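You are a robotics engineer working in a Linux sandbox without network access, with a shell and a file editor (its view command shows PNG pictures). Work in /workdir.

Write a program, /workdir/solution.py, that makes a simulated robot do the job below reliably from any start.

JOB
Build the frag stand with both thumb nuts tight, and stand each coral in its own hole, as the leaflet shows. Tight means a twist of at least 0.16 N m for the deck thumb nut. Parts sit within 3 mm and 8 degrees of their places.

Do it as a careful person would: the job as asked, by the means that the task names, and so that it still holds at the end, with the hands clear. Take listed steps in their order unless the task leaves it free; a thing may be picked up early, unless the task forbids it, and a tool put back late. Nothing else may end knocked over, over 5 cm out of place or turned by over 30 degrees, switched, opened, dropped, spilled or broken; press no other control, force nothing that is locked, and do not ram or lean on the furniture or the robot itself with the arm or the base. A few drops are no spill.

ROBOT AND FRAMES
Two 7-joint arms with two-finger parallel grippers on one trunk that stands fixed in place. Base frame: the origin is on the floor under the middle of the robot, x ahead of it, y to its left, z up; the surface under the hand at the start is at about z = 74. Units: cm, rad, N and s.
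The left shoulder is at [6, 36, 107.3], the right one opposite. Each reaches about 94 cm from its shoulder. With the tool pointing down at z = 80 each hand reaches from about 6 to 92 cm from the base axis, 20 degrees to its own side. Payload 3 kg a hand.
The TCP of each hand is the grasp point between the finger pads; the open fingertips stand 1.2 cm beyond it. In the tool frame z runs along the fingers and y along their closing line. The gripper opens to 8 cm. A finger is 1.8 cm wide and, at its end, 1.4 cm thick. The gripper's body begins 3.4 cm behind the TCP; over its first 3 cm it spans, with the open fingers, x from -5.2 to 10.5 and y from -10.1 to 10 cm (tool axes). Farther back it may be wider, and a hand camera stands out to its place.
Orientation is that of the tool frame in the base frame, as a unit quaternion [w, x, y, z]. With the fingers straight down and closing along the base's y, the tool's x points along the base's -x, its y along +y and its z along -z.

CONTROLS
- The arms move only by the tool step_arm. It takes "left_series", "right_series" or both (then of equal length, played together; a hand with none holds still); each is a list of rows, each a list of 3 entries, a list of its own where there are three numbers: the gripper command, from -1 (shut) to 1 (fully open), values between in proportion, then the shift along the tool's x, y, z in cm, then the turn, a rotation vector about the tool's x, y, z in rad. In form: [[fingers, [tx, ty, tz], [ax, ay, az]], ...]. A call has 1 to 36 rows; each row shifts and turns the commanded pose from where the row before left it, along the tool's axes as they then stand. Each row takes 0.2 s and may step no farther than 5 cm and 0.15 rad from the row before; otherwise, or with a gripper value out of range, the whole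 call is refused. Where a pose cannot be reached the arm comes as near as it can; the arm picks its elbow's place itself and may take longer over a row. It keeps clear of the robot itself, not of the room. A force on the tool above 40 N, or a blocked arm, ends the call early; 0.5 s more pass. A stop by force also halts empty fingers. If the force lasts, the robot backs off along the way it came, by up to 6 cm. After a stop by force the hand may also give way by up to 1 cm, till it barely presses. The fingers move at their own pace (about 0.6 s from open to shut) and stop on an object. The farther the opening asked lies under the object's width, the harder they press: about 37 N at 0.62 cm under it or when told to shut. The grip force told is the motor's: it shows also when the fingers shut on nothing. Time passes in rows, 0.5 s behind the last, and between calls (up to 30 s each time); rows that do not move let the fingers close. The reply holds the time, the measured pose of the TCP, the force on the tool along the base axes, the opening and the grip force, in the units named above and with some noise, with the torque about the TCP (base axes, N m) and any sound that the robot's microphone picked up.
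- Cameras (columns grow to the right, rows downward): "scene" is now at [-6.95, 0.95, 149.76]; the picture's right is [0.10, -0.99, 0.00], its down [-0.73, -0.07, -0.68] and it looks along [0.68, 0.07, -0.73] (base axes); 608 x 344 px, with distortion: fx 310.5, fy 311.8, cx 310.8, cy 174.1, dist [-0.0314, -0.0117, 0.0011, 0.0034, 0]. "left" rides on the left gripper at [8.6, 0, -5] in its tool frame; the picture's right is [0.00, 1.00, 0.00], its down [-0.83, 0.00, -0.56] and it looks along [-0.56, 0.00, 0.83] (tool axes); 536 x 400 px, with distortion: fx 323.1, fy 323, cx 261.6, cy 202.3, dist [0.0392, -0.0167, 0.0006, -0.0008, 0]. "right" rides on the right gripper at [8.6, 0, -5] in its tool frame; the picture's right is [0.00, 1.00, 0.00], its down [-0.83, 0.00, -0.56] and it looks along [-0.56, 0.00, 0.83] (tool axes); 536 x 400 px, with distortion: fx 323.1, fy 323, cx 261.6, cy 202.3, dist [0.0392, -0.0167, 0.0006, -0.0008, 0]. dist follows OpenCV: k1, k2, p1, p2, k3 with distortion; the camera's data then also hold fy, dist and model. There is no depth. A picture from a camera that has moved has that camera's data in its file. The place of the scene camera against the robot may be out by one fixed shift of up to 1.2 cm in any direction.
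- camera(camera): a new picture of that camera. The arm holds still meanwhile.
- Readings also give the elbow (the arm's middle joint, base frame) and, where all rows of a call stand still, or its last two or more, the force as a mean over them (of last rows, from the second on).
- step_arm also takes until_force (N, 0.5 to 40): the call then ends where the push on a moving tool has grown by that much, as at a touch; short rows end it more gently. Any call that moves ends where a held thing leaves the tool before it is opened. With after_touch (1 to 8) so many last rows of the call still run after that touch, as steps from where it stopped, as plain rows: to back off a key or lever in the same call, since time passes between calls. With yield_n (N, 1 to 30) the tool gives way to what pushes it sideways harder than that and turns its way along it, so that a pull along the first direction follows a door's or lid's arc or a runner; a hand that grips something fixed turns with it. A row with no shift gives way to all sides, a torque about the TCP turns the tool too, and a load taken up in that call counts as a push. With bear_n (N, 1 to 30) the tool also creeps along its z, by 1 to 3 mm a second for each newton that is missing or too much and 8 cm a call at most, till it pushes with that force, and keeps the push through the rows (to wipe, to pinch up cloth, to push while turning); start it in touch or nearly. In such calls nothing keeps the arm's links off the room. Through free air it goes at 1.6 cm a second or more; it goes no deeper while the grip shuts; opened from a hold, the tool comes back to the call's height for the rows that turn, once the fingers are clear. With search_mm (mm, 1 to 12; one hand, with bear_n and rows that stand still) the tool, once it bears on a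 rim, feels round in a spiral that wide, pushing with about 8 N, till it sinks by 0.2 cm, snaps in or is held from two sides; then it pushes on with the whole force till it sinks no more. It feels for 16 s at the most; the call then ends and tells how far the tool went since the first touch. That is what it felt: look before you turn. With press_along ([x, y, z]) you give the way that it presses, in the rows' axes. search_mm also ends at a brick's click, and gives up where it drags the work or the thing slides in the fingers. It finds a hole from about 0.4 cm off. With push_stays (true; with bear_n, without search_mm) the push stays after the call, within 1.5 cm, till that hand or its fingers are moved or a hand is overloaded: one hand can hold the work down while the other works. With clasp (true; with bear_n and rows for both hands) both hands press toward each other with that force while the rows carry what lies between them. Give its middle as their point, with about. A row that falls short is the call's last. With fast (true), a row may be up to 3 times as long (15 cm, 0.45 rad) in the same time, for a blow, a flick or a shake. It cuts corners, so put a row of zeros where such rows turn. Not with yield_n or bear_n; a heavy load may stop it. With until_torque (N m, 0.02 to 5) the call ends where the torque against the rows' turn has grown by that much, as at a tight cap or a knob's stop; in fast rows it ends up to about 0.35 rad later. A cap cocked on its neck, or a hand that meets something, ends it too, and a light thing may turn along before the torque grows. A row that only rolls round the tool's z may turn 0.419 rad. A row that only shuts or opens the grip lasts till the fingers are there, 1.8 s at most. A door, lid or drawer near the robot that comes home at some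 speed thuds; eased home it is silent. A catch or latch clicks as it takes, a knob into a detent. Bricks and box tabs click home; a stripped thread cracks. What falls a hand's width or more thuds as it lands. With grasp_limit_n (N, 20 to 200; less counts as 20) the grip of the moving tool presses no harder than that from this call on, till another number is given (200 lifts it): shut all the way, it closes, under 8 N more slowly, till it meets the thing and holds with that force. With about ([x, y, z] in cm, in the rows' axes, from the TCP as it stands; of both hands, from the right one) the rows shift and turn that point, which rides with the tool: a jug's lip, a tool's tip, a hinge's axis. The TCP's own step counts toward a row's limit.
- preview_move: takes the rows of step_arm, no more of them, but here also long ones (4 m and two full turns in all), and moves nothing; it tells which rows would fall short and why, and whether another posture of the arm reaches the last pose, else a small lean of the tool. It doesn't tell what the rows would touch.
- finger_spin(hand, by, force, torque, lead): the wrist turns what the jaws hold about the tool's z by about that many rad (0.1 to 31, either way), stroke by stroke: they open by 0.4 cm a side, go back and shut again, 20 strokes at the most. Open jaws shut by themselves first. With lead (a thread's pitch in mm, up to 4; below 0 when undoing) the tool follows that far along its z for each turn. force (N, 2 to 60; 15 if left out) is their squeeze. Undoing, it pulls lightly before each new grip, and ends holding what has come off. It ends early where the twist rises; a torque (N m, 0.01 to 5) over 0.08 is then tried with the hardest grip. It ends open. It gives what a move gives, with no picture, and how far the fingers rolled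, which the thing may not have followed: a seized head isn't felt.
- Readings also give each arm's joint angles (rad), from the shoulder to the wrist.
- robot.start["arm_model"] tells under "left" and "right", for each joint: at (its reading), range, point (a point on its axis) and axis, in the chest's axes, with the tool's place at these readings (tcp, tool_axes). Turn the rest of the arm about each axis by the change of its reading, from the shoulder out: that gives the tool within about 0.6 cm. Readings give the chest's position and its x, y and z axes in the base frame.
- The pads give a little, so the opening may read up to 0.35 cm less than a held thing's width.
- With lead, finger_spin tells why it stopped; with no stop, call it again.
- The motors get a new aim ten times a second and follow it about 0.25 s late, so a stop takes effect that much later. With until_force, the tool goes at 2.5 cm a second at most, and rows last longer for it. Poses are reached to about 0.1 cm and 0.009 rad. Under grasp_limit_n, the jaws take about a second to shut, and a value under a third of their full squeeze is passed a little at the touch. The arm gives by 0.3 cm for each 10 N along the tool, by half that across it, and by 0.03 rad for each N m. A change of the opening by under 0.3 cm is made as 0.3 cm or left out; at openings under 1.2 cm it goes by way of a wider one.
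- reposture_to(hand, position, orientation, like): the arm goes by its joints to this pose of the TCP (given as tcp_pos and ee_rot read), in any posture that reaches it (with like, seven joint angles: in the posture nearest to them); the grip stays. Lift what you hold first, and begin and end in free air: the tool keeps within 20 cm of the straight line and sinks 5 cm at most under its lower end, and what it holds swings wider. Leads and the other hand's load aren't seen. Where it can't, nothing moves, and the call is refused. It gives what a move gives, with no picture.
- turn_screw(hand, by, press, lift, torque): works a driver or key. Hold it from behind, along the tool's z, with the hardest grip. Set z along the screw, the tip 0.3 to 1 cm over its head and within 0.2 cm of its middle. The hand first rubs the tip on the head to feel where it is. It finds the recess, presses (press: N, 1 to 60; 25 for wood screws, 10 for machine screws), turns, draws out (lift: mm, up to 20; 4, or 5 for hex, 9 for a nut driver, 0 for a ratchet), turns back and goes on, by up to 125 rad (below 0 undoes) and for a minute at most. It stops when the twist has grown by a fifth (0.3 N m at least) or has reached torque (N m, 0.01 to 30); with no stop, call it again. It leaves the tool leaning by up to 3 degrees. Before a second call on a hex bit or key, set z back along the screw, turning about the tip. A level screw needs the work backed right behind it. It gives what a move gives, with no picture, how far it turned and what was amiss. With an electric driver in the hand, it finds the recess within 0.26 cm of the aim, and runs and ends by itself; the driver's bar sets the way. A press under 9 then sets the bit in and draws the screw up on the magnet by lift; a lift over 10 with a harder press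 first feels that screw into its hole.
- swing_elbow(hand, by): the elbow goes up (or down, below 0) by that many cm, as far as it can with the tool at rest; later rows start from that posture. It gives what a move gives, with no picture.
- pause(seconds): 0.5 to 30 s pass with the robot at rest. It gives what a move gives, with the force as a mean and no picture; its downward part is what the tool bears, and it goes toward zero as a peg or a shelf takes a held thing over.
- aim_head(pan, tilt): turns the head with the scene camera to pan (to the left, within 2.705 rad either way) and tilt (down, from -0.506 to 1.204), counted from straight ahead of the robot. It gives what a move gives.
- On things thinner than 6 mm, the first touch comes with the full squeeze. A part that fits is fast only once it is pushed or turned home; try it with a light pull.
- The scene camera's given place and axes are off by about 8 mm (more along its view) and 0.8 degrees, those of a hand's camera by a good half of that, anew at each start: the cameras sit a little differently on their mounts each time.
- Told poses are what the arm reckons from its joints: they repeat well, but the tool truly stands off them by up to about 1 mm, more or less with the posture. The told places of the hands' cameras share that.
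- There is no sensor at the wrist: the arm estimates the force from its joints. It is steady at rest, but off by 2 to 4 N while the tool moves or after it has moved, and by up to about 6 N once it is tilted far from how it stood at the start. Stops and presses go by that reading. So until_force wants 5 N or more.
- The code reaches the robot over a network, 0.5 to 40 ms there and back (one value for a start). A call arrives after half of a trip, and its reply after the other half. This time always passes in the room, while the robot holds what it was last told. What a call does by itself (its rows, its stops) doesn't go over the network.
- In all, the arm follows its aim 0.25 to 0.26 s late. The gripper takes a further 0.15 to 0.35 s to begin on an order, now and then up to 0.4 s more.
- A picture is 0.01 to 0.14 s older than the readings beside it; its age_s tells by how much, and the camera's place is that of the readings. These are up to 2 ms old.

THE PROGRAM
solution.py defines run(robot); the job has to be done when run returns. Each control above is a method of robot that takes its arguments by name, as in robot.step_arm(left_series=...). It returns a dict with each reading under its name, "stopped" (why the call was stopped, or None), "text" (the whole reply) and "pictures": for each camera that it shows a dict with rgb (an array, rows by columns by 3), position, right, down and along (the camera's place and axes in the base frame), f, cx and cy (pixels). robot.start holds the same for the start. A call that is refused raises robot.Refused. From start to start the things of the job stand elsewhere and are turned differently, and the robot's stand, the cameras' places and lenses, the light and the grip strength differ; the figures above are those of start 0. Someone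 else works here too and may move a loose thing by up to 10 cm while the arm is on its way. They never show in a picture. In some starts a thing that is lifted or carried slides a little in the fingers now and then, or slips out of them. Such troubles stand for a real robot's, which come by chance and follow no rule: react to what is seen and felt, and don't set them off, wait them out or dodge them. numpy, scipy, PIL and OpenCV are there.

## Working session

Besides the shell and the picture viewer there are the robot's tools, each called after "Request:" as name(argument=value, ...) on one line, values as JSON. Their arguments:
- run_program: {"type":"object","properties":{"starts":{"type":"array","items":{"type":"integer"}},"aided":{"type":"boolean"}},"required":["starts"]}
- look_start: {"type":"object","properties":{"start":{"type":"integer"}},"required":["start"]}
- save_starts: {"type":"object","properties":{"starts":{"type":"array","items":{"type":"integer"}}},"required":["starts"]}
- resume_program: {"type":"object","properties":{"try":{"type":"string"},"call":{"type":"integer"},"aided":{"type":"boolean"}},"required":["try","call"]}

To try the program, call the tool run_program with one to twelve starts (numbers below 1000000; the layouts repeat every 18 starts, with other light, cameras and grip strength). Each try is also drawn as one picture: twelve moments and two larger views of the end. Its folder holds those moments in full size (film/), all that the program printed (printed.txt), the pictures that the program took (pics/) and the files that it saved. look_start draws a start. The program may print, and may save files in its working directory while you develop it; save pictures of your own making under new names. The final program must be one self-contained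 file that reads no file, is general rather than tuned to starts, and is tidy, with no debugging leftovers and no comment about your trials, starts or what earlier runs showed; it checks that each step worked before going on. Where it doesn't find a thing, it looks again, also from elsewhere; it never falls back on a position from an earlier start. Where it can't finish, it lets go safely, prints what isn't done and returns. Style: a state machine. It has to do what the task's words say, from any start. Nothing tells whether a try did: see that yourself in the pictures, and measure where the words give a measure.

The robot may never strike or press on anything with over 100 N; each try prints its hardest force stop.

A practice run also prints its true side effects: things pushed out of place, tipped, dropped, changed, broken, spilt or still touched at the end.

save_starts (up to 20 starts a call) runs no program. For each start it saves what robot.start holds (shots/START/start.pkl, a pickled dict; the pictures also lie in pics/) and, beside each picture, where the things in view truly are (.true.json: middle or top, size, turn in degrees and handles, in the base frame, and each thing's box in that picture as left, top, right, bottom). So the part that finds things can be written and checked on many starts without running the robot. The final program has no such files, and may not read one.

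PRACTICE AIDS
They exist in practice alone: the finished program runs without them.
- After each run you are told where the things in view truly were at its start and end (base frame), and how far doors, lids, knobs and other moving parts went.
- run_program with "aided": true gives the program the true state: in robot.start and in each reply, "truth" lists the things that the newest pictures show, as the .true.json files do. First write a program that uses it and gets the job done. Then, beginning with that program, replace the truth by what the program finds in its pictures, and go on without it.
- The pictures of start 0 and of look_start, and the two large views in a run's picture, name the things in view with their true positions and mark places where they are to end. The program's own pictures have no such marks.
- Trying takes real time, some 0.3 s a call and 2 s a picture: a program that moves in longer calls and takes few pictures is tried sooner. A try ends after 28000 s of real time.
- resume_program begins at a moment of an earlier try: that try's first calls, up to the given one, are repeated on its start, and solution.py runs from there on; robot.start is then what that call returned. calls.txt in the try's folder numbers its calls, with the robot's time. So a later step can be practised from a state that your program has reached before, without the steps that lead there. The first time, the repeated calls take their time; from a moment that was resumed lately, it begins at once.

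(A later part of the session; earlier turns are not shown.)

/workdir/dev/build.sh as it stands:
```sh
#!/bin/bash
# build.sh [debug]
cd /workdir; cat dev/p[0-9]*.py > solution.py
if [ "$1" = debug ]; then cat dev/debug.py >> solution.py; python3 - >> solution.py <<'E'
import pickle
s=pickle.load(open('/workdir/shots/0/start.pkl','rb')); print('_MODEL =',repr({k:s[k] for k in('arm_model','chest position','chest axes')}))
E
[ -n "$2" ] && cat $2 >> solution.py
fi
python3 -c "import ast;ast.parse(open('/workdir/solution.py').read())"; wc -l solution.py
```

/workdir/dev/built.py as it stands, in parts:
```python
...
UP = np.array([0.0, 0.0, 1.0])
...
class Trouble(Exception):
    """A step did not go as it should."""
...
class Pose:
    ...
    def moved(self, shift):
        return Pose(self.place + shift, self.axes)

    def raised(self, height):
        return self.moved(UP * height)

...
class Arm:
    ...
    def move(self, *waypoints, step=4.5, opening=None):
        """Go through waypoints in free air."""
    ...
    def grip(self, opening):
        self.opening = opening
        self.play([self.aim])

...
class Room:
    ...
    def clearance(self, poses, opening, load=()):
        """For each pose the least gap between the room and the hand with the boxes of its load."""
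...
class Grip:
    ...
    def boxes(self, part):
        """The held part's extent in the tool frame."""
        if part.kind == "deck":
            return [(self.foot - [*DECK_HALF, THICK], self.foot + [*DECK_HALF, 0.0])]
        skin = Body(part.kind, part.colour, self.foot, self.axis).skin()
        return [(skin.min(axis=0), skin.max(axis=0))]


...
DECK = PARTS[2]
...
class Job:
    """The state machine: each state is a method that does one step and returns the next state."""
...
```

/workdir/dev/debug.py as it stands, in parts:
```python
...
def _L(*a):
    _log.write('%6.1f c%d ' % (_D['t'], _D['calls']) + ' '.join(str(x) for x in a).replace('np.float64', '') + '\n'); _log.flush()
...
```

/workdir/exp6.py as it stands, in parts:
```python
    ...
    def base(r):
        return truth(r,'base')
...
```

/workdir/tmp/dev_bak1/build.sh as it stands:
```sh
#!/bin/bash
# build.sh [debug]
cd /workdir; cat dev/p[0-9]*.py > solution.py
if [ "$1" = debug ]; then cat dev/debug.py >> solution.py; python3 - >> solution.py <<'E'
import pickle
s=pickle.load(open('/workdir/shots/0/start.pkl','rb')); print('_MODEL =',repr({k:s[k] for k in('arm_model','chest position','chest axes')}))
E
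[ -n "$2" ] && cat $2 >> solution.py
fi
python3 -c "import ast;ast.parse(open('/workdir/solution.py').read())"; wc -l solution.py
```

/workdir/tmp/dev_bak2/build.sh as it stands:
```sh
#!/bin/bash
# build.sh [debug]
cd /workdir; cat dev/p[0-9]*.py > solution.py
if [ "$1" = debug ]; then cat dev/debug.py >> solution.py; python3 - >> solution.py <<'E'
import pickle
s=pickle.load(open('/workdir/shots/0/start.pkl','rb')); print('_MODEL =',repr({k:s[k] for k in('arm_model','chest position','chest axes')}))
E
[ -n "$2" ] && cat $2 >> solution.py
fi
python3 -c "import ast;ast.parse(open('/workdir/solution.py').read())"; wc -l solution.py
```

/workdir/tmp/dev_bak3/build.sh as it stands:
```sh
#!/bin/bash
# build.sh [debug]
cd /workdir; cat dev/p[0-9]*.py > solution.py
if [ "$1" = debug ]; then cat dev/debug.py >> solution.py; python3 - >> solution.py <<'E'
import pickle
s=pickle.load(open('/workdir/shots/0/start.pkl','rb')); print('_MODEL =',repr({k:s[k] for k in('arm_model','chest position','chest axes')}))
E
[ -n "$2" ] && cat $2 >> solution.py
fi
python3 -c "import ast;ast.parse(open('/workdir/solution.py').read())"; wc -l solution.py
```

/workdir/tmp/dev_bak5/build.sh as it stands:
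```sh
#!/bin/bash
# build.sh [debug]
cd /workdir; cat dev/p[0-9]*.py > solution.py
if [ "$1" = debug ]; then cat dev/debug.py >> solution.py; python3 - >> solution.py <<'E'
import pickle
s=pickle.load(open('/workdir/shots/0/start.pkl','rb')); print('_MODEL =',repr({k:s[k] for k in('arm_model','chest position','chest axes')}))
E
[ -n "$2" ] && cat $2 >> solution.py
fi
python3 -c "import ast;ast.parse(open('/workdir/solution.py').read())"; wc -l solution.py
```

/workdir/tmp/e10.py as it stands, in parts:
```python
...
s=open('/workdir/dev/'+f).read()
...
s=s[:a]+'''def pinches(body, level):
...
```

```bash
cd /workdir; for r in runs/036*; do echo $r; awk '/PINCH/{sub(/.*PINCH/,""); p=$0} /\. step/{match($0,/ w[0-9.]+/); w=substr($0,RSTART,RLENGTH)} /== lift/{w0=w} /== shed/{print p, w0, w} /TROUBLE|SHIFTED/{print}' $r/log.txt | cut -c1-170; done; grep -B14 -A8 TROUBLE runs/036_start134/log.txt | cut -c1-200
```

```text
runs/036_start134
  96.8 c55 !! TROUBLE take the left hand met something over the red dome coral score 0.96 share None hshare None
 red dome coral axis [ 0.79 -0.07  0.61] foot [-1.57  0.14 -0.63] w 3.04 cost 0.54  w2.86  w2.86
 red dome coral axis [-0.14  0.92  0.37] foot [ 0.28 -2.    0.13] w 4.43 cost 0.92  w3.98  w3.89
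 red dome coral axis [-0.12  0.92  0.38] foot [ 0.42 -2.01  0.18] w 4.45 cost 0.97  w3.94  w3.94
 red dome coral axis [-0.96  0.12  0.26] foot [ 2.68 -0.24 -0.3 ] w 3.04 cost 0.38  w2.86  w2.86
 red dome coral axis [-0.94 -0.1   0.31] foot [ 1.89  0.19 -0.08] w 3.06 cost 0.54  w2.91  w2.91
 red dome coral axis [-0.92 -0.34  0.18] foot [1.84 0.77 0.34] w 3.23 cost 0.75  w2.96  w2.96
 red dome coral axis [-0.67 -0.7   0.26] foot [ 1.33  1.56 -0.32] w 3.89 cost 0.69  w3.07  w3.07
 red dome coral axis [-0.93 -0.16  0.33] foot [ 1.86  0.33 -0.59] w 3.06 cost 0.34  w2.9  w2.9
runs/036_start136
 purple polyp coral axis [ 0.97  0.04 -0.24] foot [-1.94 -0.07  1.04] w 3.03 cost 0.54  w2.87  w2.87
 purple polyp coral axis [-0.95 -0.04  0.31] foot [ 1.9   0.08 -0.01] w 2.97 cost 0.45  w2.87  w2.87
 purple polyp coral axis [-0.74  0.68 -0.02] foot [ 1.47 -1.7   0.3 ] w 4.19 cost 0.57  w3.39  w3.39
 purple polyp coral axis [-0.35  0.93  0.1 ] foot [ 0.7  -2.05 -0.12] w 4.48 cost 0.70  w4.13  w4.09
 purple polyp coral axis [-0.71  0.62  0.33] foot [ 1.42 -1.61 -0.43] w 4.05 cost 0.61  w3.36  w3.36
 purple polyp coral axis [ 0.78 -0.59  0.22] foot [-1.55  1.55  0.09] w 3.97 cost 0.81  w3.39  w3.39
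 purple polyp coral axis [-0.82  0.58 -0.05] foot [ 1.63 -1.53  0.77] w 3.94 cost 0.78  w3.39  w3.39
 purple polyp coral axis [ 0.33 -0.92  0.22] foot [-0.66  2.04 -0.24] w 4.50 cost 0.67  w4.03  w4.03
 purple polyp coral axis [-0.87  0.09 -0.49] foot [ 1.04 -0.18  1.35] w 3.01 cost 0.60  w2.87  w2.87
runs/036_start138
 purple branch coral axis [ 0.37 -0.93  0.01] foot [-1.91  3.53  0.6 ] w 5.96 cost 0.87  w5.23  w5.23
 purple branch coral axis [ 0.09 -0.99  0.13] foot [-0.17  3.25 -0.13] w 6.66 cost 0.71  w6.38  w6.38
 purple branch coral axis [-0.19 -0.98  0.01] foot [0.37 3.24 0.84] w 6.67 cost 0.97  w6.02  w6.02
 purple polyp coral axis [-0.28  0.41  0.87] foot [ 0.99 -1.14 -1.32] w 3.64 cost 0.77  w2.93  w2.93
 purple branch coral axis [0.98 0.08 0.2 ] foot [-1.95 -0.22  0.15] w 3.11 cost 0.56  w2.88  w2.88
 purple branch coral axis [-0.21 -0.98  0.02] foot [0.42 3.23 0.73] w 6.69 cost 0.93  w6.07  w6.07
 purple branch coral axis [0.95 0.31 0.08] foot [-1.89 -0.79 -0.02] w 3.36 cost 0.40  w2.9  w2.9
 purple branch coral axis [ 0.04 -1.    0.06] foot [-0.07  3.29 -0.04] w 6.65 cost 0.71  w6.36  w6.36
 purple polyp coral axis [-0.49 -0.04  0.87] foot [ 1.36  0.09 -1.48] w 2.98 cost 0.49  w2.88  w2.88
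runs/036_start140
 pink branch coral axis [ 0.94 -0.31  0.14] foot [-1.88  0.8   0.39] w 3.41 cost 0.65  w2.92  w2.92
 pink branch coral axis [-0.66  0.49  0.57] foot [ 1.32 -1.62 -0.95] w 4.26 cost 0.52  w2.84  w2.84
 pink branch coral axis [-0.87 -0.48 -0.02] foot [1.75 1.4  0.76] w 3.84 cost 0.80  w2.82  w2.82
 pink branch coral axis [-0.11  0.93  0.34] foot [ 0.31 -3.16 -0.51] w 6.70 cost 0.82  w6.36  w6.36
 pink branch coral axis [-0.99 -0.02 -0.11] foot [1.99 0.06 0.94] w 3.06 cost 0.56  w2.88  w2.88
 pink branch coral axis [-0.16 -0.94  0.32] foot [0.43 3.16 0.13] w 6.70 cost 1.05  w6.36  w6.36
 pink branch coral axis [-0.15 -0.94  0.32] foot [0.3  3.16 0.14] w 6.71 cost 1.03  w6.36  w6.36
 pink branch coral axis [-0.8  -0.02  0.59] foot [ 2.25  0.06 -0.83] w 3.05 cost 0.57  w2.88  w2.88
 pink branch coral axis [-0.04  0.9   0.43] foot [ 0.09 -3.1  -0.03] w 6.66 cost 1.02  w5.24  w5.24
runs/036_start141
 blue branch coral axis [0.38 0.86 0.33] foot [-2.   -3.35 -0.34] w 5.87 cost 1.10  w4.91  w4.91
 blue branch coral axis [0.93 0.04 0.37] foot [-2.6  -0.13 -0.22] w 3.12 cost 0.95  w2.89  w2.87
 blue branch coral axis [-1.    0.02 -0.01] foot [ 2.8  -0.07  0.99] w 3.01 cost 0.58  w2.86  w2.85
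 blue branch coral axis [-0.1   0.96  0.25] foot [ 0.62 -3.21  0.56] w 6.72 cost 1.06  w6.41  w6.41
 yellow dome coral axis [ 0.9 -0.2  0.4] foot [-2.51  0.42 -0.38] w 3.13 cost 0.98  w2.92  w2.92
 yellow dome coral axis [-0.88  0.47 -0.04] foot [ 1.76 -1.12  0.86] w 3.39 cost 0.75  w3.04  w3.04
 yellow dome coral axis [-0.7   0.66  0.26] foot [ 1.4  -1.49  0.04] w 3.79 cost 0.82  w3.13  w3.13
 blue branch coral axis [-0.1   0.96  0.25] foot [ 0.42 -3.21  0.45] w 6.72 cost 0.96  w6.41  w6.41
 yellow dome coral axis [ 0.76 -0.63  0.17] foot [-1.52  1.44  0.34] w 3.72 cost 0.80  w3.09  w3.09
runs/036_start143
 yellow dome coral axis [-0.32 -0.91  0.26] foot [1.14 1.99 0.59] w 4.43 cost 1.12  w2.96  w2.96
 orange polyp coral axis [-0.7   0.7  -0.16] foot [ 1.39 -1.73  1.1 ] w 4.21 cost 0.85  w3.36  w3.36
 orange polyp coral axis [ 0.11 -0.94  0.33] foot [-0.14  2.05  0.4 ] w 4.48 cost 0.98  w4.0  w4.0
 orange polyp coral axis [-0.81  0.4   0.43] foot [ 1.63 -1.09 -0.21] w 3.67 cost 0.70  w3.28  w3.28
 orange polyp coral axis [-0.84  0.39  0.38] foot [ 1.67 -1.08 -0.07] w 3.66 cost 0.76  w3.28  w3.28
 orange polyp coral axis [-0.34  0.93  0.11] foot [ 1.23 -2.05  0.34] w 4.47 cost 1.15  w3.12  w3.12
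 orange polyp coral axis [-0.27 -0.92  0.27] foot [ 0.54  2.04 -0.44] w 4.49 cost 0.73  w4.08  w4.08
 orange polyp coral axis [-0.35 -0.92  0.18] foot [ 0.69  2.04 -0.45] w 4.49 cost 0.69  w4.12  w4.12
 orange polyp coral axis [0.72 0.64 0.28] foot [-1.44 -1.63 -0.46] w 4.07 cost 0.57  w3.36  w3.36
  42.8 c40    plan red dome coral left lean 120 cost 4.4 open 4.130969843219034 at [67.01 16.97 76.34] tilt 111 SHIFT
  42.8 c40 == approach red dome coral
  72.1 c42    . step r n10 p[38.0, -50.09, 108.05] f[0.6, 0.3, 0.3] tz0.08 w8.0 q7 -0.386 q3 -0.1   
  75.0 c44    . step l n11 p[62.37, 16.28, 84.59] f[-0.4, 1.5, -1.7] tz-0.15 w4.1 q7 1.312 q3 -0.3   
  75.0 c45    pic 20 left
  83.6 c47    . step l n36 p[66.94, 15.09, 87.7] f[-1.1, -0.1, -2.9] tz0.05 w4.1 q7 -2.85 q3 0.5   
  84.7 c48    . step l n3 p[67.07, 14.98, 84.69] f[-0.3, 0.1, 0.0] tz0.02 w4.1 q7 -2.948 q3 0.5   
  84.7 c49    pic 21 left
  92.5 c51    . step l n36 p[67.25, 15.2, 85.66] f[1.2, 1.3, -1.1] tz-0.09 w4.1 q7 1.178 q3 -0.3   
  93.7 c52    . step l n3 p[67.21, 15.08, 82.64] f[0.4, 1.2, -1.2] tz-0.04 w4.1 q7 1.286 q3 -0.3   
  93.7 c53    pic 22 left
  93.7 c54    sight ok score 0.96 err [-0.03 -0.04  0.04] tilt 109/109 yaw -132.0
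  93.7 c54 == take red dome coral
  96.8 c55    . step l n5 p[67.28, 15.07, 78.17] f[-0.3, 0.9, -0.6] tz-0.07 w4.1 q7 1.199 q3 -0.3 {'until_force': 10.0} stopped in row 5 (left hand): TOUCH 
  96.8 c55 !! TROUBLE take the left hand met something over the red dome coral score 0.96 share None hshare None
  96.8 c55 == recover red dome coral
  98.3 c56    . paus {'seconds': 1.0}  
 101.6 c57    . step l n14 p[67.2, 15.17, 85.1] f[-1.3, 2.6, -0.5] tz-0.21 w4.1 q7 1.25 q3 -0.3 {'until_force': 12.0}  
 101.6 c57 == survey 
 104.5 c59    . step l n12 p[37.91, 50.04, 107.99] f[-0.1, 0.6, -1.8] tz-0.15 w4.1 q7 -0.058 q3 -0.6   
 106.3 c60    . repo l n0 p[38.0, 49.98, 108.0] f[0.6, 0.7, -2.4] tz0.07 w4.1 q7 -0.419 q3 0.0 {'position': [37.9775, 50.01, 107.9975], 'orientation': [0.00024999948437689405, 0.0002499994843768108, 0
 108.2 c61    . step l n3 p[43.88, 40.07, 108.07] f[1.1, 1.3, -1.4] tz-0.04 w8.0 q7 -0.143 q3 0.2 r n3 p[43.9, -40.03, 108.06] f[0.7, 0.1, -0.6] tz0.04 w8.0 q7 -0.122 q3 0.1   
 108.2 c62    pic 23 left
```

```bash
cd /workdir; ls runs | wc -l; grep -H "not where it was\|left the tool\|cannot be made\|does not hold\|does not go\|looks diff\|not seem" runs/0[23]*/printed.txt | grep -v chaos | cut -c6-150 | uniq | head -70; grep -c SHIFTED runs/0[23]*/log.txt | grep -v ":0"
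```

```text
97
022_start72/printed.txt:approach: the black spacer is not where it was
023_start72/printed.txt:approach: the black spacer is not where it was
024_start75/printed.txt:carry: the right arm was stopped: stopped in row 3 (right hand): the held thing left the tool; the commanded pose is now 
024_start75/printed.txt:start_nut: the right hand does not hold the blue nut as it should
024_start75/printed.txt:approach: the blue nut is not where it was
024_start85/printed.txt:carry: the left arm was stopped: stopped in row 7 (left hand): the held thing left the tool; the commanded pose is now th
024_start85/printed.txt:back_off: the purple polyp coral does not go into its place
024_start87/printed.txt:approach: the blue nut is not where it was
024_start87/printed.txt:carry: the right hand does not hold the pink branch coral as it should
024_start87/printed.txt:set_down: the right hand does not hold the pink branch coral as it should
024_start87/printed.txt:back_off: the pink branch coral does not go into its place
029_start86/printed.txt:lift: the left arm did not get there: stopped in row 2 (left hand): the held thing left the tool; the commanded pose is n
029_start86/printed.txt:lift: the right hand did not come up freely: stopped in row 5 (right hand): the held thing left the tool; the commanded p
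029_start87/printed.txt:carry: the right arm did not get there: stopped in row 1 (right hand): the held thing left the tool; the commanded pose i
032_start99/printed.txt:approach: the blue nut is not where it was
032_start99/printed.txt:approach: the blue nut looks different each time
032_start99/printed.txt:approach: the blue nut is not where it was
032_start99/printed.txt:approach: the blue nut looks different each time
032_start99/printed.txt:approach: the blue nut is not where it was
032_start99/printed.txt:approach: the blue nut looks different each time
032_start99/printed.txt:approach: the blue nut is not where it was
032_start99/printed.txt:approach: the blue nut looks different each time
032_start99/printed.txt:approach: the blue nut is not where it was
032_start99/printed.txt:approach: the blue nut looks different each time
032_start99/printed.txt:approach: the blue nut is not where it was
032_start99/printed.txt:approach: the blue nut looks different each time
032_start99/printed.txt:approach: the blue nut is not where it was
032_start99/printed.txt:approach: the blue nut looks different each time
032_start99/printed.txt:approach: the blue nut is not where it was
033_start109/printed.txt:approach: the black spacer is not where it was
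033_start112/printed.txt:lift: the right hand did not come up freely: stopped in row 5 (right hand): the held thing left the tool; the commanded 
033_start112/printed.txt:line_up: a plate is not where it was
033_start112/printed.txt:approach: the red dome coral is not where it was
033_start114/printed.txt:line_up: a plate is not where it was
033_start115/printed.txt:line_up: a plate is not where it was
033_start116/printed.txt:lift: the left arm did not get there: stopped in row 1 (left hand): the held thing left the tool; the commanded pose is 
033_start116/printed.txt:lift: the right hand did not come up freely: stopped in row 5 (right hand): the held thing left the tool; the commanded 
033_start116/printed.txt:lift: the left hand did not come up freely: stopped in row 5 (left hand): the held thing left the tool; the commanded po
033_start117/printed.txt:approach: the green polyp coral is not where it was
033_start118/printed.txt:lift: the right hand did not come up freely: stopped in row 5 (right hand): the held thing left the tool; the commanded 
033_start119/printed.txt:approach: the blue nut is not where it was
033_start122/printed.txt:run_down: the right hand does not hold the blue nut as it should
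034_start112/printed.txt:take: the black spacer is not where it was
034_start127/printed.txt:lift: the left arm did not get there: stopped in row 2 (left hand): the held thing left the tool; the commanded pose is 
034_start131/printed.txt:carry: the right arm did not get there: stopped in row 9 (right hand): the held thing left the tool; the commanded pose 
034_start132/printed.txt:lift: the left hand does not hold the red dome coral as it should
runs/032_start94/log.txt:1
runs/033_start112/log.txt:1
```

```bash
cd /workdir; sed -n '1,/^class Scenery/p' dev/p3_plates.py; sed -n '/^def find_scenery/,$p' dev/p3_plates.py
```

```text
# ---------------------------------------------------------------- fitting outlines
# An outline is given as marks: rows of a point on an edge and the edge's direction there.

def edge_map(view):
    """Each pixel's edge as a vector at twice the angle of its normal, of length 1 on a clear edge."""
    if "edges" not in view.maps:
        image = cv2.GaussianBlur(np.sqrt(view.rgb + 0.03), (0, 0), 1.0)
        dx, dy = (cv2.Sobel(image, -1, *order) / 8 for order in ((1, 0), (0, 1)))
        xx, yy, xy = ((a * b).sum(axis=2) for a, b in ((dx, dx), (dy, dy), (dx, dy)))
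        peak = cv2.dilate(xx + yy, np.ones((5, 5), np.uint8)) + 1e-4
        view.maps["edges"] = np.dstack([xx - yy, 2 * xy]) * (view.free / peak)[..., None]
    return view.maps["edges"]


def circle_marks(middle, axis, radius, count=40):
    spokes = ring(count)[:, :2] @ np.array(across(axis))
    return np.c_[middle + radius * spokes, np.cross(axis, spokes)]


def shown_marks(view, marks, usable):
    return marks[view.sample(view.raw, marks[None, :, :3], usable)[1][0]]


def edge_vectors(view, marks):
    """What the edge map should show at marks."""
    du, dv = unit(view.project(marks[:, :3] + 0.02 * marks[:, 3:]) - view.project(marks[:, :3])).T
    return np.c_[dv * dv - du * du, -2 * du * dv]


def fit_outline(views, thing, outline, freedoms, count=1500):
    """The placing whose outline lies best on the pictures' edges, and the share of it that does.

    Each freedom is a likely shift and turn; the search draws placings from them, ever more narrowly.
    """
    chance, best, share = np.random.default_rng(0), np.zeros((1, len(freedoms))), 0.0
    for spread, blur in ((1.0, 2.5), (0.4, 2.0), (0.25, 1.4), (0.15, 1.0), (0.1, 0.7), (0.05, 0.7), (0.02, 0.7)):
        draws = best[chance.integers(len(best), size=count)] + spread * chance.normal(size=(count, len(freedoms)))
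        trials = np.r_[best, draws]
        centre, changes = thing.shifted(best[0] @ freedoms), (trials - best[0]) @ freedoms
        spins, met, total = turn(changes[:, 3:]).transpose(0, 2, 1), np.zeros(len(trials)), 1e-6
        for view in views:
            marks = outline(view, centre)
            if len(marks):
                weights = np.linalg.norm(marks[:, :3] - view.place, axis=1, keepdims=True) ** -2
                moved = (marks[:, :3] - centre.middle) @ spins + centre.middle + changes[:, None, :3]
                values, seen = view.sample(cv2.GaussianBlur(edge_map(view), (0, 0), blur), moved)
                met += (values * seen[..., None]).reshape(len(trials), -1) @ (weights * edge_vectors(view, marks)).ravel()
                total += weights.sum() + 6 * weights.mean() / len(views)
        shares = met * math.hypot(1.0, blur) / total
        order = np.argsort(0.015 * (trials ** 2).sum(axis=1) - shares)
        best, share = trials[order[:25]], shares[order[0]]
    return thing.shifted(best[0] @ freedoms), share


# ---------------------------------------------------------------- the large things

def mounted_deck(base):
    return Plate(*base.at(0.0, STUDS[0][1])[:2], base.yaw, DECK_TOP)


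def plate_marks(view, plate, half, bores, usable):
    """A plate's upper rim, the lower rim of the sides that show, and its bores."""
    marks = [circle_marks(plate.at(u, v), UP, radius) for u, v, radius in bores]
    for axis, sign in itertools.product((0, 1), (-1, 1)):
        outward, along = sign * plate.axes[:, axis], plate.axes[:, 1 - axis]
        steps = np.arange(0.2 - half[1 - axis], half[1 - axis], 0.4)
        rim = plate.middle + half[axis] * outward + np.outer(steps, along)
        for drop in (0.0, THICK) if (view.place - rim[0]) @ outward > 0 else (0.0,):
            marks.append(np.c_[rim - UP * drop, np.tile(along, (len(rim), 1))])
    return shown_marks(view, np.concatenate(marks), usable)


def base_outline(view, base):
    return plate_marks(view, base, BASE_HALF, BASE_BORES, view.clear)


def deck_outline(view, deck):
    return plate_marks(view, deck, DECK_HALF, DECK_BORES, view.clear)


def rack_outline(view, rack):
    return plate_marks(view, rack, RACK_HALF, RACK_BORES, view.clear)


def stand_outline(view, base):
    """The base together with the deck on it."""
    deck = mounted_deck(base)
    beside = view.clear & ~view.cover([deck.box(DECK_HALF, DECK_TOP - THICK, DECK_TOP)], 2)
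    return np.r_[plate_marks(view, base, BASE_HALF, BASE_BORES, beside), deck_outline(view, deck)]


def fit_plate(views, plate, outline, shift=0.25, angle=0.012, pivot=None):
    """Fit a plate that is likely to be off by a shift, and by an angle round a pivot."""
    lever = np.zeros(3) if pivot is None else plate.middle - pivot
    freedoms = np.r_[np.eye(6)[:2] * shift, [[*np.cross(UP * angle, lever), *UP * angle]]]
    return fit_outline(views, plate, outline, freedoms, int(100 + 900 * shift / math.sqrt(len(views))))


def track_plate(view, plate, outline, pivot):
    """Where a close picture shows a plate: about where it was, unless it clearly has been pushed."""
    near, share = fit_plate([view], plate, outline, pivot=pivot)
    far, better = fit_plate([view], fit_plate([view], plate, outline, 1.0, 0.05, pivot)[0], outline, pivot=pivot)
    pushed = better > share + 0.1 and np.linalg.norm(far.local(pivot) - plate.local(pivot)) < 2.2
    return (far, better) if pushed else (near, share)


def rectangle(half, middle=0.0):
    """The pattern of a rectangle that stands out from what is round it."""
    def pattern(u, v):
        outside = np.maximum(abs(u) - half[0], abs(v - middle) - half[1])
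        return (outside < 0) - 0.7 * ((outside > 0.4) & (outside < 2.0))
    return pattern


def find_base(views, known):
    """The dark base, where it was or else known by its row of holes or the deck on it; or None."""
    def fit(base, outline):
        showing = nearest_views(views, base.middle, 8)
        return fit_plate(showing, fit_plate(showing, base, outline, 0.8, 0.03)[0], outline)

    mounted = bool(known and known.mounted)
    fits = [fit(known.base, stand_outline if mounted else base_outline)] if known else []
    if fits and fits[0][1] > 0.5:
        return fits[0][0]
    dark, spots, white = [], [], []
    for view in views:
        blue = cv2.GaussianBlur(view.rgb[..., 2] / TABLE_COLOUR[2], (0, 0), 0.8)
        around = cv2.morphologyEx(blue, cv2.MORPH_CLOSE, np.ones((23, 23), np.uint8))
        dark.append(np.clip((0.8 - blue) * 4, 0, 1))
        spots.append(np.clip(3 * (0.9 - blue / (around + 0.01)), 0, 1) * (around < 1.0))
        white.append(np.clip((view.rgb.min(axis=2) / TABLE_COLOUR[0] - 1.1) * 4, 0, 1))

    def holes(u, v):
        gap = np.min([np.hypot(u - hole[0], v - hole[1]) for hole in BASE_HOLES], axis=0)
        return (gap < 0.55) - 0.3 * ((gap > 0.9) & (gap < 1.35))

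    plate = (top_down(views, dark, BASE_TOP), rectangle(BASE_HALF))
    guesses = ((base_outline, (top_down(views, spots, BASE_TOP), holes)),
               (stand_outline, (top_down(views, white, DECK_TOP), rectangle(DECK_HALF, STUDS[0][1]))))
    for outline, layer in guesses[mounted:]:
        _, x, y, yaw = best_match([plate, layer], np.radians(np.arange(-180, 180, 3)), 19, (40, 88))
        fits.append(fit(Plate(x, y, yaw, BASE_TOP), outline))
    base, share = max(fits, key=lambda found: found[1])
    return base if share > 0.25 else None


def find_deck(views, base):
    """The deck: on its spacers, on its rest or wherever it has come to lie; or None."""
    if fit_plate(nearest_views(views, base.middle, 8), mounted_deck(base), deck_outline, 0.08, 0.004)[1] > 0.35:
        return mounted_deck(base)
    fits = []
    for top in (DECK_REST_TOP, TABLE + THICK, BASE_TOP + THICK, 79.5):
        holes = merge_holes([hole for view in views for hole in find_holes(view, top)])
        deck, met = match_holes(holes, DECK_HOLES + DECK_EYES, 4.6, top)
        if met >= 5:
            fits.append(fit_plate(views, deck, deck_outline))
    return max(fits, key=lambda fit: fit[1])[0] if fits else None


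def find_leaflet(views, solids):
    """The middle of the leaflet's front edge, turned so that `across` points up the board, or None."""
    papers = []
    for view in views:
        rgb = cv2.GaussianBlur(view.rgb, (0, 0), 0.8)
        blueness = (rgb[..., 2] - rgb[..., 0]) / (rgb[..., 2] + rgb[..., 0] + 0.05)
        papers.append(np.clip((0.06 - blueness) / 0.04, -1, 1) * (view.raw.max(axis=2) < 245) * ~view.cover(solids, 2))

    def pattern(u, v):
        width = abs(u) < LEAFLET_HALF
        beside = (abs(u) > LEAFLET_HALF + 0.5) & (abs(u) < LEAFLET_HALF + 6)
        return (width & (v > 0) & (v < 4)) * 1.0 - (width & (v < 0) & (v > -3)) - 2.0 * (beside & (abs(v - 1) < 3))

    layers = [(top_down(views, papers, TABLE), pattern)]
    score, x, y, yaw = best_match(layers, np.radians(np.arange(-126, -53)), 29, (60, 106))
    return Plate(x, y, yaw, LEAFLET_TOP) if score > 0.25 else None


@dataclass
class Scenery:
def find_scenery(views, known=None):
    """The large things, or None. Unless they are known from earlier, the cameras are calibrated too."""
    deck, racks = find_white_plates(views, calibrate=not known)
    rest = known.rest if known else deck and replace(deck, top=deck.top - THICK)
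    for rack in known.racks if known else ():
        rack, share = fit_plate(nearest_views(views, rack.middle, 6), rack, rack_outline, 0.5, 0.03)
        if share > 0.3 and len(racks) < 2 and all(np.linalg.norm(rack.middle - other.middle) > 11 for other in racks):
            racks.append(rack)
    base = find_base(views, known)
    if base and known:
        deck = mounted_deck(base) if known.mounted else find_deck(views, base)
    if not base or not deck:
        return None
    scenery = Scenery(base, deck, racks, None, rest)
    scenery.leaflet = find_leaflet(views, scenery.solids()) or known and known.leaflet
    return scenery
```

```bash
cd /workdir; cat > tmp/x4.py <<'E'

# ---- the deck is put beside its rest once
import random as _random
_K = dict(n=0)
_lift2 = Job.lift
def lift(s):
    if s.errand.part is not DECK or _K['n']: return _lift2(s)
    _K['n'] = 1; rng = _random.Random(int(s.world.scenery.base.x * 1e4)); arm = s.errand.arm; deck = s.world.scenery.deck
    room = s.world.room(DECK)
    for _ in range(200):
        d = deck.axes @ [rng.uniform(-5, 5), rng.choice([-1, 1]) * rng.uniform(2.2, 5.0), 0]
        if room.clearance([arm.aim.moved(d)], 6.5, s.errand.grip.boxes(DECK))[0] > 0.3: break
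    _L('## CHAOS deck', d)
    arm.move(arm.aim.raised(0.5), arm.aim.moved(d + UP * .5), step=1.0); arm.grip(7.0); arm.move(arm.aim.raised(7), step=1.0)
    raise Trouble('chaos: deck moved')
Job.lift = lift
_choose2 = Job.choose
def choose(s):
    if len(s.world.done) >= 3 or s.plans > 9: return None
    return _choose2(s)
Job.choose = choose
E
dev/build.sh debug tmp/x4.py
```

```text
2608 solution.py
```

Request:
run_program(starts=[144,146,148,150], aided=true)

```text
start 144: the program ran to its end; ended at 579 s after 404 calls; force stops 0; side effects: none; picture: runs/037_start144/film.png
truly, at the start (base frame, cm): frag stand base middle [68.7, 6.7, 78.3], turned -66.0 degrees; upper deck middle [51.5, 2.1, 76.2], turned -87.0 degrees; deck spacer middle [55.2, 42.7, 76.0], turned -155.0 degrees; deck spacer middle [46.5, -1.0, 76.0], turned 99.0 degrees; purple branch coral middle [83.6, -20.1, 77.3], turned -142.0 degrees; green branch coral middle [64.2, -14.4, 77.3], turned 150.0 degrees; pink branch coral middle [78.8, 31.0, 77.3], turned -120.0 degrees; blue branch coral middle [58.5, -37.1, 77.3], turned -151.0 degrees; yellow branch coral middle [51.4, -16.9, 77.3], turned -61.0 degrees; red dome coral middle [52.1, 22.2, 76.2], turned -117.0 degrees; green polyp coral middle [72.8, -13.3, 76.1], turned -105.0 degrees; teal dome coral middle [48.2, 28.0, 76.2], turned 102.0 degrees; orange polyp coral middle [53.8, 28.0, 76.1], turned -169.0 degrees; yellow dome coral middle [50.9, -22.4, 76.2], turned 19.0 degrees; purple polyp coral middle [81.1, 39.4, 76.1], turned -93.0 degrees; deck thumb nut middle [78.4, 44.8, 74.8], turned 36.0 degrees
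truly, at the end (base frame, cm): frag stand base middle [68.6, 6.6, 78.3], turned -66.0 degrees; upper deck middle [47.1, 0.3, 74.4], turned -87.0 degrees; deck spacer middle [66.0, 20.2, 79.0], turned 174.0 degrees; deck spacer middle [77.1, -4.3, 79.0], turned 71.0 degrees; purple branch coral middle [83.6, -20.1, 77.3], turned -142.0 degrees; green branch coral middle [64.2, -14.4, 77.3], turned 150.0 degrees; pink branch coral middle [78.8, 31.0, 77.3], turned -120.0 degrees; blue branch coral middle [58.5, -37.1, 77.3], turned -151.0 degrees; yellow branch coral middle [51.4, -16.9, 77.3], turned -61.0 degrees; red dome coral middle [52.1, 22.2, 76.2], turned -117.0 degrees; green polyp coral middle [72.8, -13.3, 76.1], turned -105.0 degrees; teal dome coral middle [48.2, 28.0, 76.2], turned 102.0 degrees; orange polyp coral middle [53.8, 28.0, 76.1], turned -169.0 degrees; yellow dome coral middle [50.9, -22.4, 76.2], turned 19.0 degrees; purple polyp coral middle [81.1, 39.4, 76.1], turned -93.0 degrees; deck thumb nut middle [78.4, 44.8, 74.8], turned 36.0 degrees
take: the black spacer is not where it was
lift: chaos: deck moved
take: the left hand met something beside the white deck
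take: the left hand met something beside the white deck
take: the right hand met something beside the white deck
take: the left hand met something beside the white deck
take: the right hand met something beside the white deck
take: the left hand met something beside the white deck
Not done: white deck, blue nut, blue nut, purple branch coral, green branch coral, pink branch coral, blue branch coral, yellow branch coral, red dome coral, green polyp coral, teal dome coral, orange polyp coral, yellow dome coral, purple polyp coral.

start 146: the program ran to its end; ended at 310 s after 219 calls; force stops 0; side effects: none; picture: runs/037_start146/film.png
truly, at the start (base frame, cm): frag stand base middle [69.0, -5.6, 78.3], turned -96.0 degrees; upper deck middle [53.9, -5.9, 76.2], turned -97.0 degrees; deck spacer middle [60.3, -1.8, 76.0], turned -13.0 degrees; deck spacer middle [57.7, -23.2, 76.0], turned -38.0 degrees; purple branch coral middle [80.6, -7.6, 77.3], turned 36.0 degrees; green branch coral middle [81.9, -37.4, 77.3], turned 36.0 degrees; pink branch coral middle [83.3, -0.1, 77.3], turned -109.0 degrees; blue branch coral middle [51.5, -47.4, 77.3], turned 46.0 degrees; yellow branch coral middle [65.4, -26.4, 77.3], turned -80.0 degrees; red dome coral middle [57.9, 16.6, 76.2], turned 157.0 degrees; green polyp coral middle [46.1, -33.3, 76.1], turned 10.0 degrees; teal dome coral middle [83.9, 13.1, 76.2], turned -117.0 degrees; orange polyp coral middle [65.9, 32.1, 76.1], turned 90.0 degrees; yellow dome coral middle [78.3, -23.5, 76.2], turned -87.0 degrees; purple polyp coral middle [48.7, -1.5, 76.1], turned 89.0 degrees; deck thumb nut middle [59.7, 27.1, 74.8], turned 136.0 degrees
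truly, at the end (base frame, cm): frag stand base middle [69.0, -5.6, 78.3], turned -96.0 degrees; upper deck middle [58.6, -7.7, 74.4], turned -98.0 degrees; deck spacer middle [73.8, 7.4, 79.0], turned -23.0 degrees; deck spacer middle [70.7, -19.4, 79.0], turned -39.0 degrees; purple branch coral middle [59.5, -36.4, 78.1], turned 16.0 degrees; green branch coral middle [81.9, -37.4, 77.3], turned 36.0 degrees; pink branch coral middle [72.2, 21.5, 78.1], turned -99.0 degrees; blue branch coral middle [51.5, -47.4, 77.3], turned 46.0 degrees; yellow branch coral middle [65.4, -26.4, 77.3], turned -80.0 degrees; red dome coral middle [57.9, 16.6, 76.2], turned 157.0 degrees; green polyp coral middle [46.1, -33.3, 76.1], turned 10.0 degrees; teal dome coral middle [83.9, 13.1, 76.2], turned -117.0 degrees; orange polyp coral middle [65.9, 32.1, 76.1], turned 90.0 degrees; yellow dome coral middle [78.3, -23.5, 76.2], turned -87.0 degrees; purple polyp coral middle [48.7, -1.5, 76.1], turned 89.0 degrees; deck thumb nut middle [59.7, 27.1, 74.8], turned 136.0 degrees
take: the black spacer is not where it was
lift: chaos: deck moved
choose: the white deck cannot be found or got at
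Not done: white deck, blue nut, blue nut, purple branch coral, green branch coral, pink branch coral, blue branch coral, yellow branch coral, red dome coral, green polyp coral, teal dome coral, orange polyp coral, yellow dome coral, purple polyp coral.

start 148: the program ran to its end; ended at 506 s after 360 calls; force stops 0; side effects: fg deck on the floor; picture: runs/037_start148/film.png
truly, at the start (base frame, cm): frag stand base middle [68.7, -2.8, 78.3], turned -86.0 degrees; upper deck middle [51.1, -5.4, 76.2], turned -88.0 degrees; deck spacer middle [48.3, 33.3, 76.0], turned -106.0 degrees; deck spacer middle [56.8, -33.4, 76.0], turned 77.0 degrees; purple branch coral middle [57.2, -38.2, 77.3], turned 76.0 degrees; green branch coral middle [86.0, -39.2, 77.3], turned 135.0 degrees; pink branch coral middle [54.8, 27.2, 77.3], turned -95.0 degrees; blue branch coral middle [74.4, -21.0, 77.3], turned -63.0 degrees; yellow branch coral middle [80.7, -10.6, 77.3], turned 41.0 degrees; red dome coral middle [79.8, 26.3, 76.2], turned -135.0 degrees; green polyp coral middle [86.8, -26.5, 76.1], turned 120.0 degrees; teal dome coral middle [75.7, 34.0, 76.2], turned -47.0 degrees; orange polyp coral middle [57.6, 12.1, 76.1], turned 51.0 degrees; yellow dome coral middle [55.2, -24.4, 76.2], turned 75.0 degrees; purple polyp coral middle [81.4, 12.2, 76.1], turned 141.0 degrees; deck thumb nut middle [62.4, 38.9, 74.8], turned -60.0 degrees
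truly, at the end (base frame, cm): 
lift: chaos: deck moved
approach: a plate is not where it was
approach: a plate is not where it was
approach: a plate is not where it was
approach: a plate is not where it was
approach: a plate is not where it was
approach: a plate is not where it was
Not done: white deck, blue nut, blue nut, purple branch coral, green branch coral, pink branch coral, blue branch coral, yellow branch coral, red dome coral, green polyp coral, teal dome coral, orange polyp coral, yellow dome coral, purple polyp coral.

start 150: the program ran to its end; ended at 286 s after 211 calls; force stops 0; side effects: fg deck on the floor; picture: runs/037_start150/film.png
truly, at the start (base frame, cm): frag stand base middle [67.4, -4.1, 78.3], turned -94.0 degrees; upper deck middle [50.4, 2.0, 76.2], turned -90.0 degrees; deck spacer middle [58.1, 3.6, 76.0], turned 56.0 degrees; deck spacer middle [58.2, -42.5, 76.0], turned 75.0 degrees; purple branch coral middle [53.3, -32.4, 77.3], turned 91.0 degrees; green branch coral middle [79.0, -12.2, 77.3], turned -127.0 degrees; pink branch coral middle [81.0, 8.7, 77.3], turned -107.0 degrees; blue branch coral middle [53.4, -22.7, 77.3], turned 99.0 degrees; yellow branch coral middle [65.0, -22.2, 77.3], turned 89.0 degrees; red dome coral middle [80.4, 17.4, 76.2], turned -115.0 degrees; green polyp coral middle [78.4, -22.3, 76.1], turned -75.0 degrees; teal dome coral middle [84.2, 23.1, 76.2], turned -83.0 degrees; orange polyp coral middle [63.7, 34.6, 76.1], turned -125.0 degrees; yellow dome coral middle [80.1, -32.4, 76.2], turned 125.0 degrees; purple polyp coral middle [73.4, 13.9, 76.1], turned -81.0 degrees; deck thumb nut middle [54.3, 30.4, 74.8], turned -118.0 degrees
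truly, at the end (base frame, cm): 
approach: the black spacer is not where it was
lift: chaos: deck moved
survey: the base or the deck cannot be found
Not done: white deck, blue nut, blue nut, purple branch coral, green branch coral, pink branch coral, blue branch coral, yellow branch coral, red dome coral, green polyp coral, teal dome coral, orange polyp coral, yellow dome coral, purple polyp coral.
```

```bash
cd /workdir; ls dev tmp | head -150; wc -l dev/p*.py; cat dev/build.sh
```

```text
dev:
build.sh
built.py
debug.py
load.py
p1_base.py
p2_view.py
p3_plates.py
p4_parts.py
p4z_spacers.py
p5_arm.py
p6_plan.py
p7_job.py
x_chaos.py
x_nut.py
x_palm.py
x_reach.py

tmp:
a.png
b.png
c.png
c0.log
c1.log
cam.py
cand0.pkl
cand1.pkl
cand2.pkl
cand3.pkl
col.py
dev_bak1
dev_bak2
dev_bak3
dev_bak4
dev_bak5
e1.py
e10.py
e11.py
e12.py
e2.py
e3.py
e4.py
e5.py
e6.py
e7.py
e8.py
e9.py
geo1.py
geo2.py
geo3.py
lg.sh
m0.png
m1.png
m2.png
map.py
mc.py
mcmap.py
mcworlds.pkl
mkcases.py
mont.py
mount0.npy
names.py
nudge_old.py
o1
o1.txt
o2
o2.txt
old
p4z_new.py
par.sh
pc.sh
plan_all.py
probe_run.py
probe_run2.py
probe_run3.py
rows.pkl
sc
scene48.pkl
scene49.pkl
scene50.pkl
scene51.pkl
scene53.pkl
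scene54.pkl
scene55.pkl
scene56.pkl
scene57.pkl
scene58.pkl
scene59.pkl
scene60.pkl
scene61.pkl
scene62.pkl
scene63.pkl
scene64.pkl
scene65.pkl
show.py
spacer_new.py
st.py
sub.py
survey_run.py
t1.py
t10.py
t11.py
t12.py
t13.py
t14.py
t15.py
t16.py
t17.py
t18.py
t2.py
t3.py
t30.py
t31.py
t32.py
t33.py
t34.py
t35.py
t36.py
t37.py
t38.py
t4.py
t40.py
t41.py
t42.py
t43.py
t5.py
t50.py
t51.py
t52.py
t53.py
t54.py
t55.py
t56.py
t57.py
t58.py
t59.py
t6.py
t60.py
t61.py
t62.py
t63.py
t64.py
t65.py
t7.py
t70.py
t71.py
t72.py
t73.py
t74.py
t75.py
   152 dev/p1_base.py
   267 dev/p2_view.py
   279 dev/p3_plates.py
   289 dev/p4_parts.py
   111 dev/p4z_spacers.py
   263 dev/p5_arm.py
   581 dev/p6_plan.py
   536 dev/p7_job.py
  2478 total
#!/bin/bash
# build.sh [debug]
cd /workdir; cat dev/p[0-9]*.py > solution.py
if [ "$1" = debug ]; then cat dev/debug.py >> solution.py; python3 - >> solution.py <<'E'
import pickle
s=pickle.load(open('/workdir/shots/0/start.pkl','rb')); print('_MODEL =',repr({k:s[k] for k in('arm_model','chest position','chest axes')}))
E
[ -n "$2" ] && cat $2 >> solution.py
fi
python3 -c "import ast;ast.parse(open('/workdir/solution.py').read())"; wc -l solution.py
```

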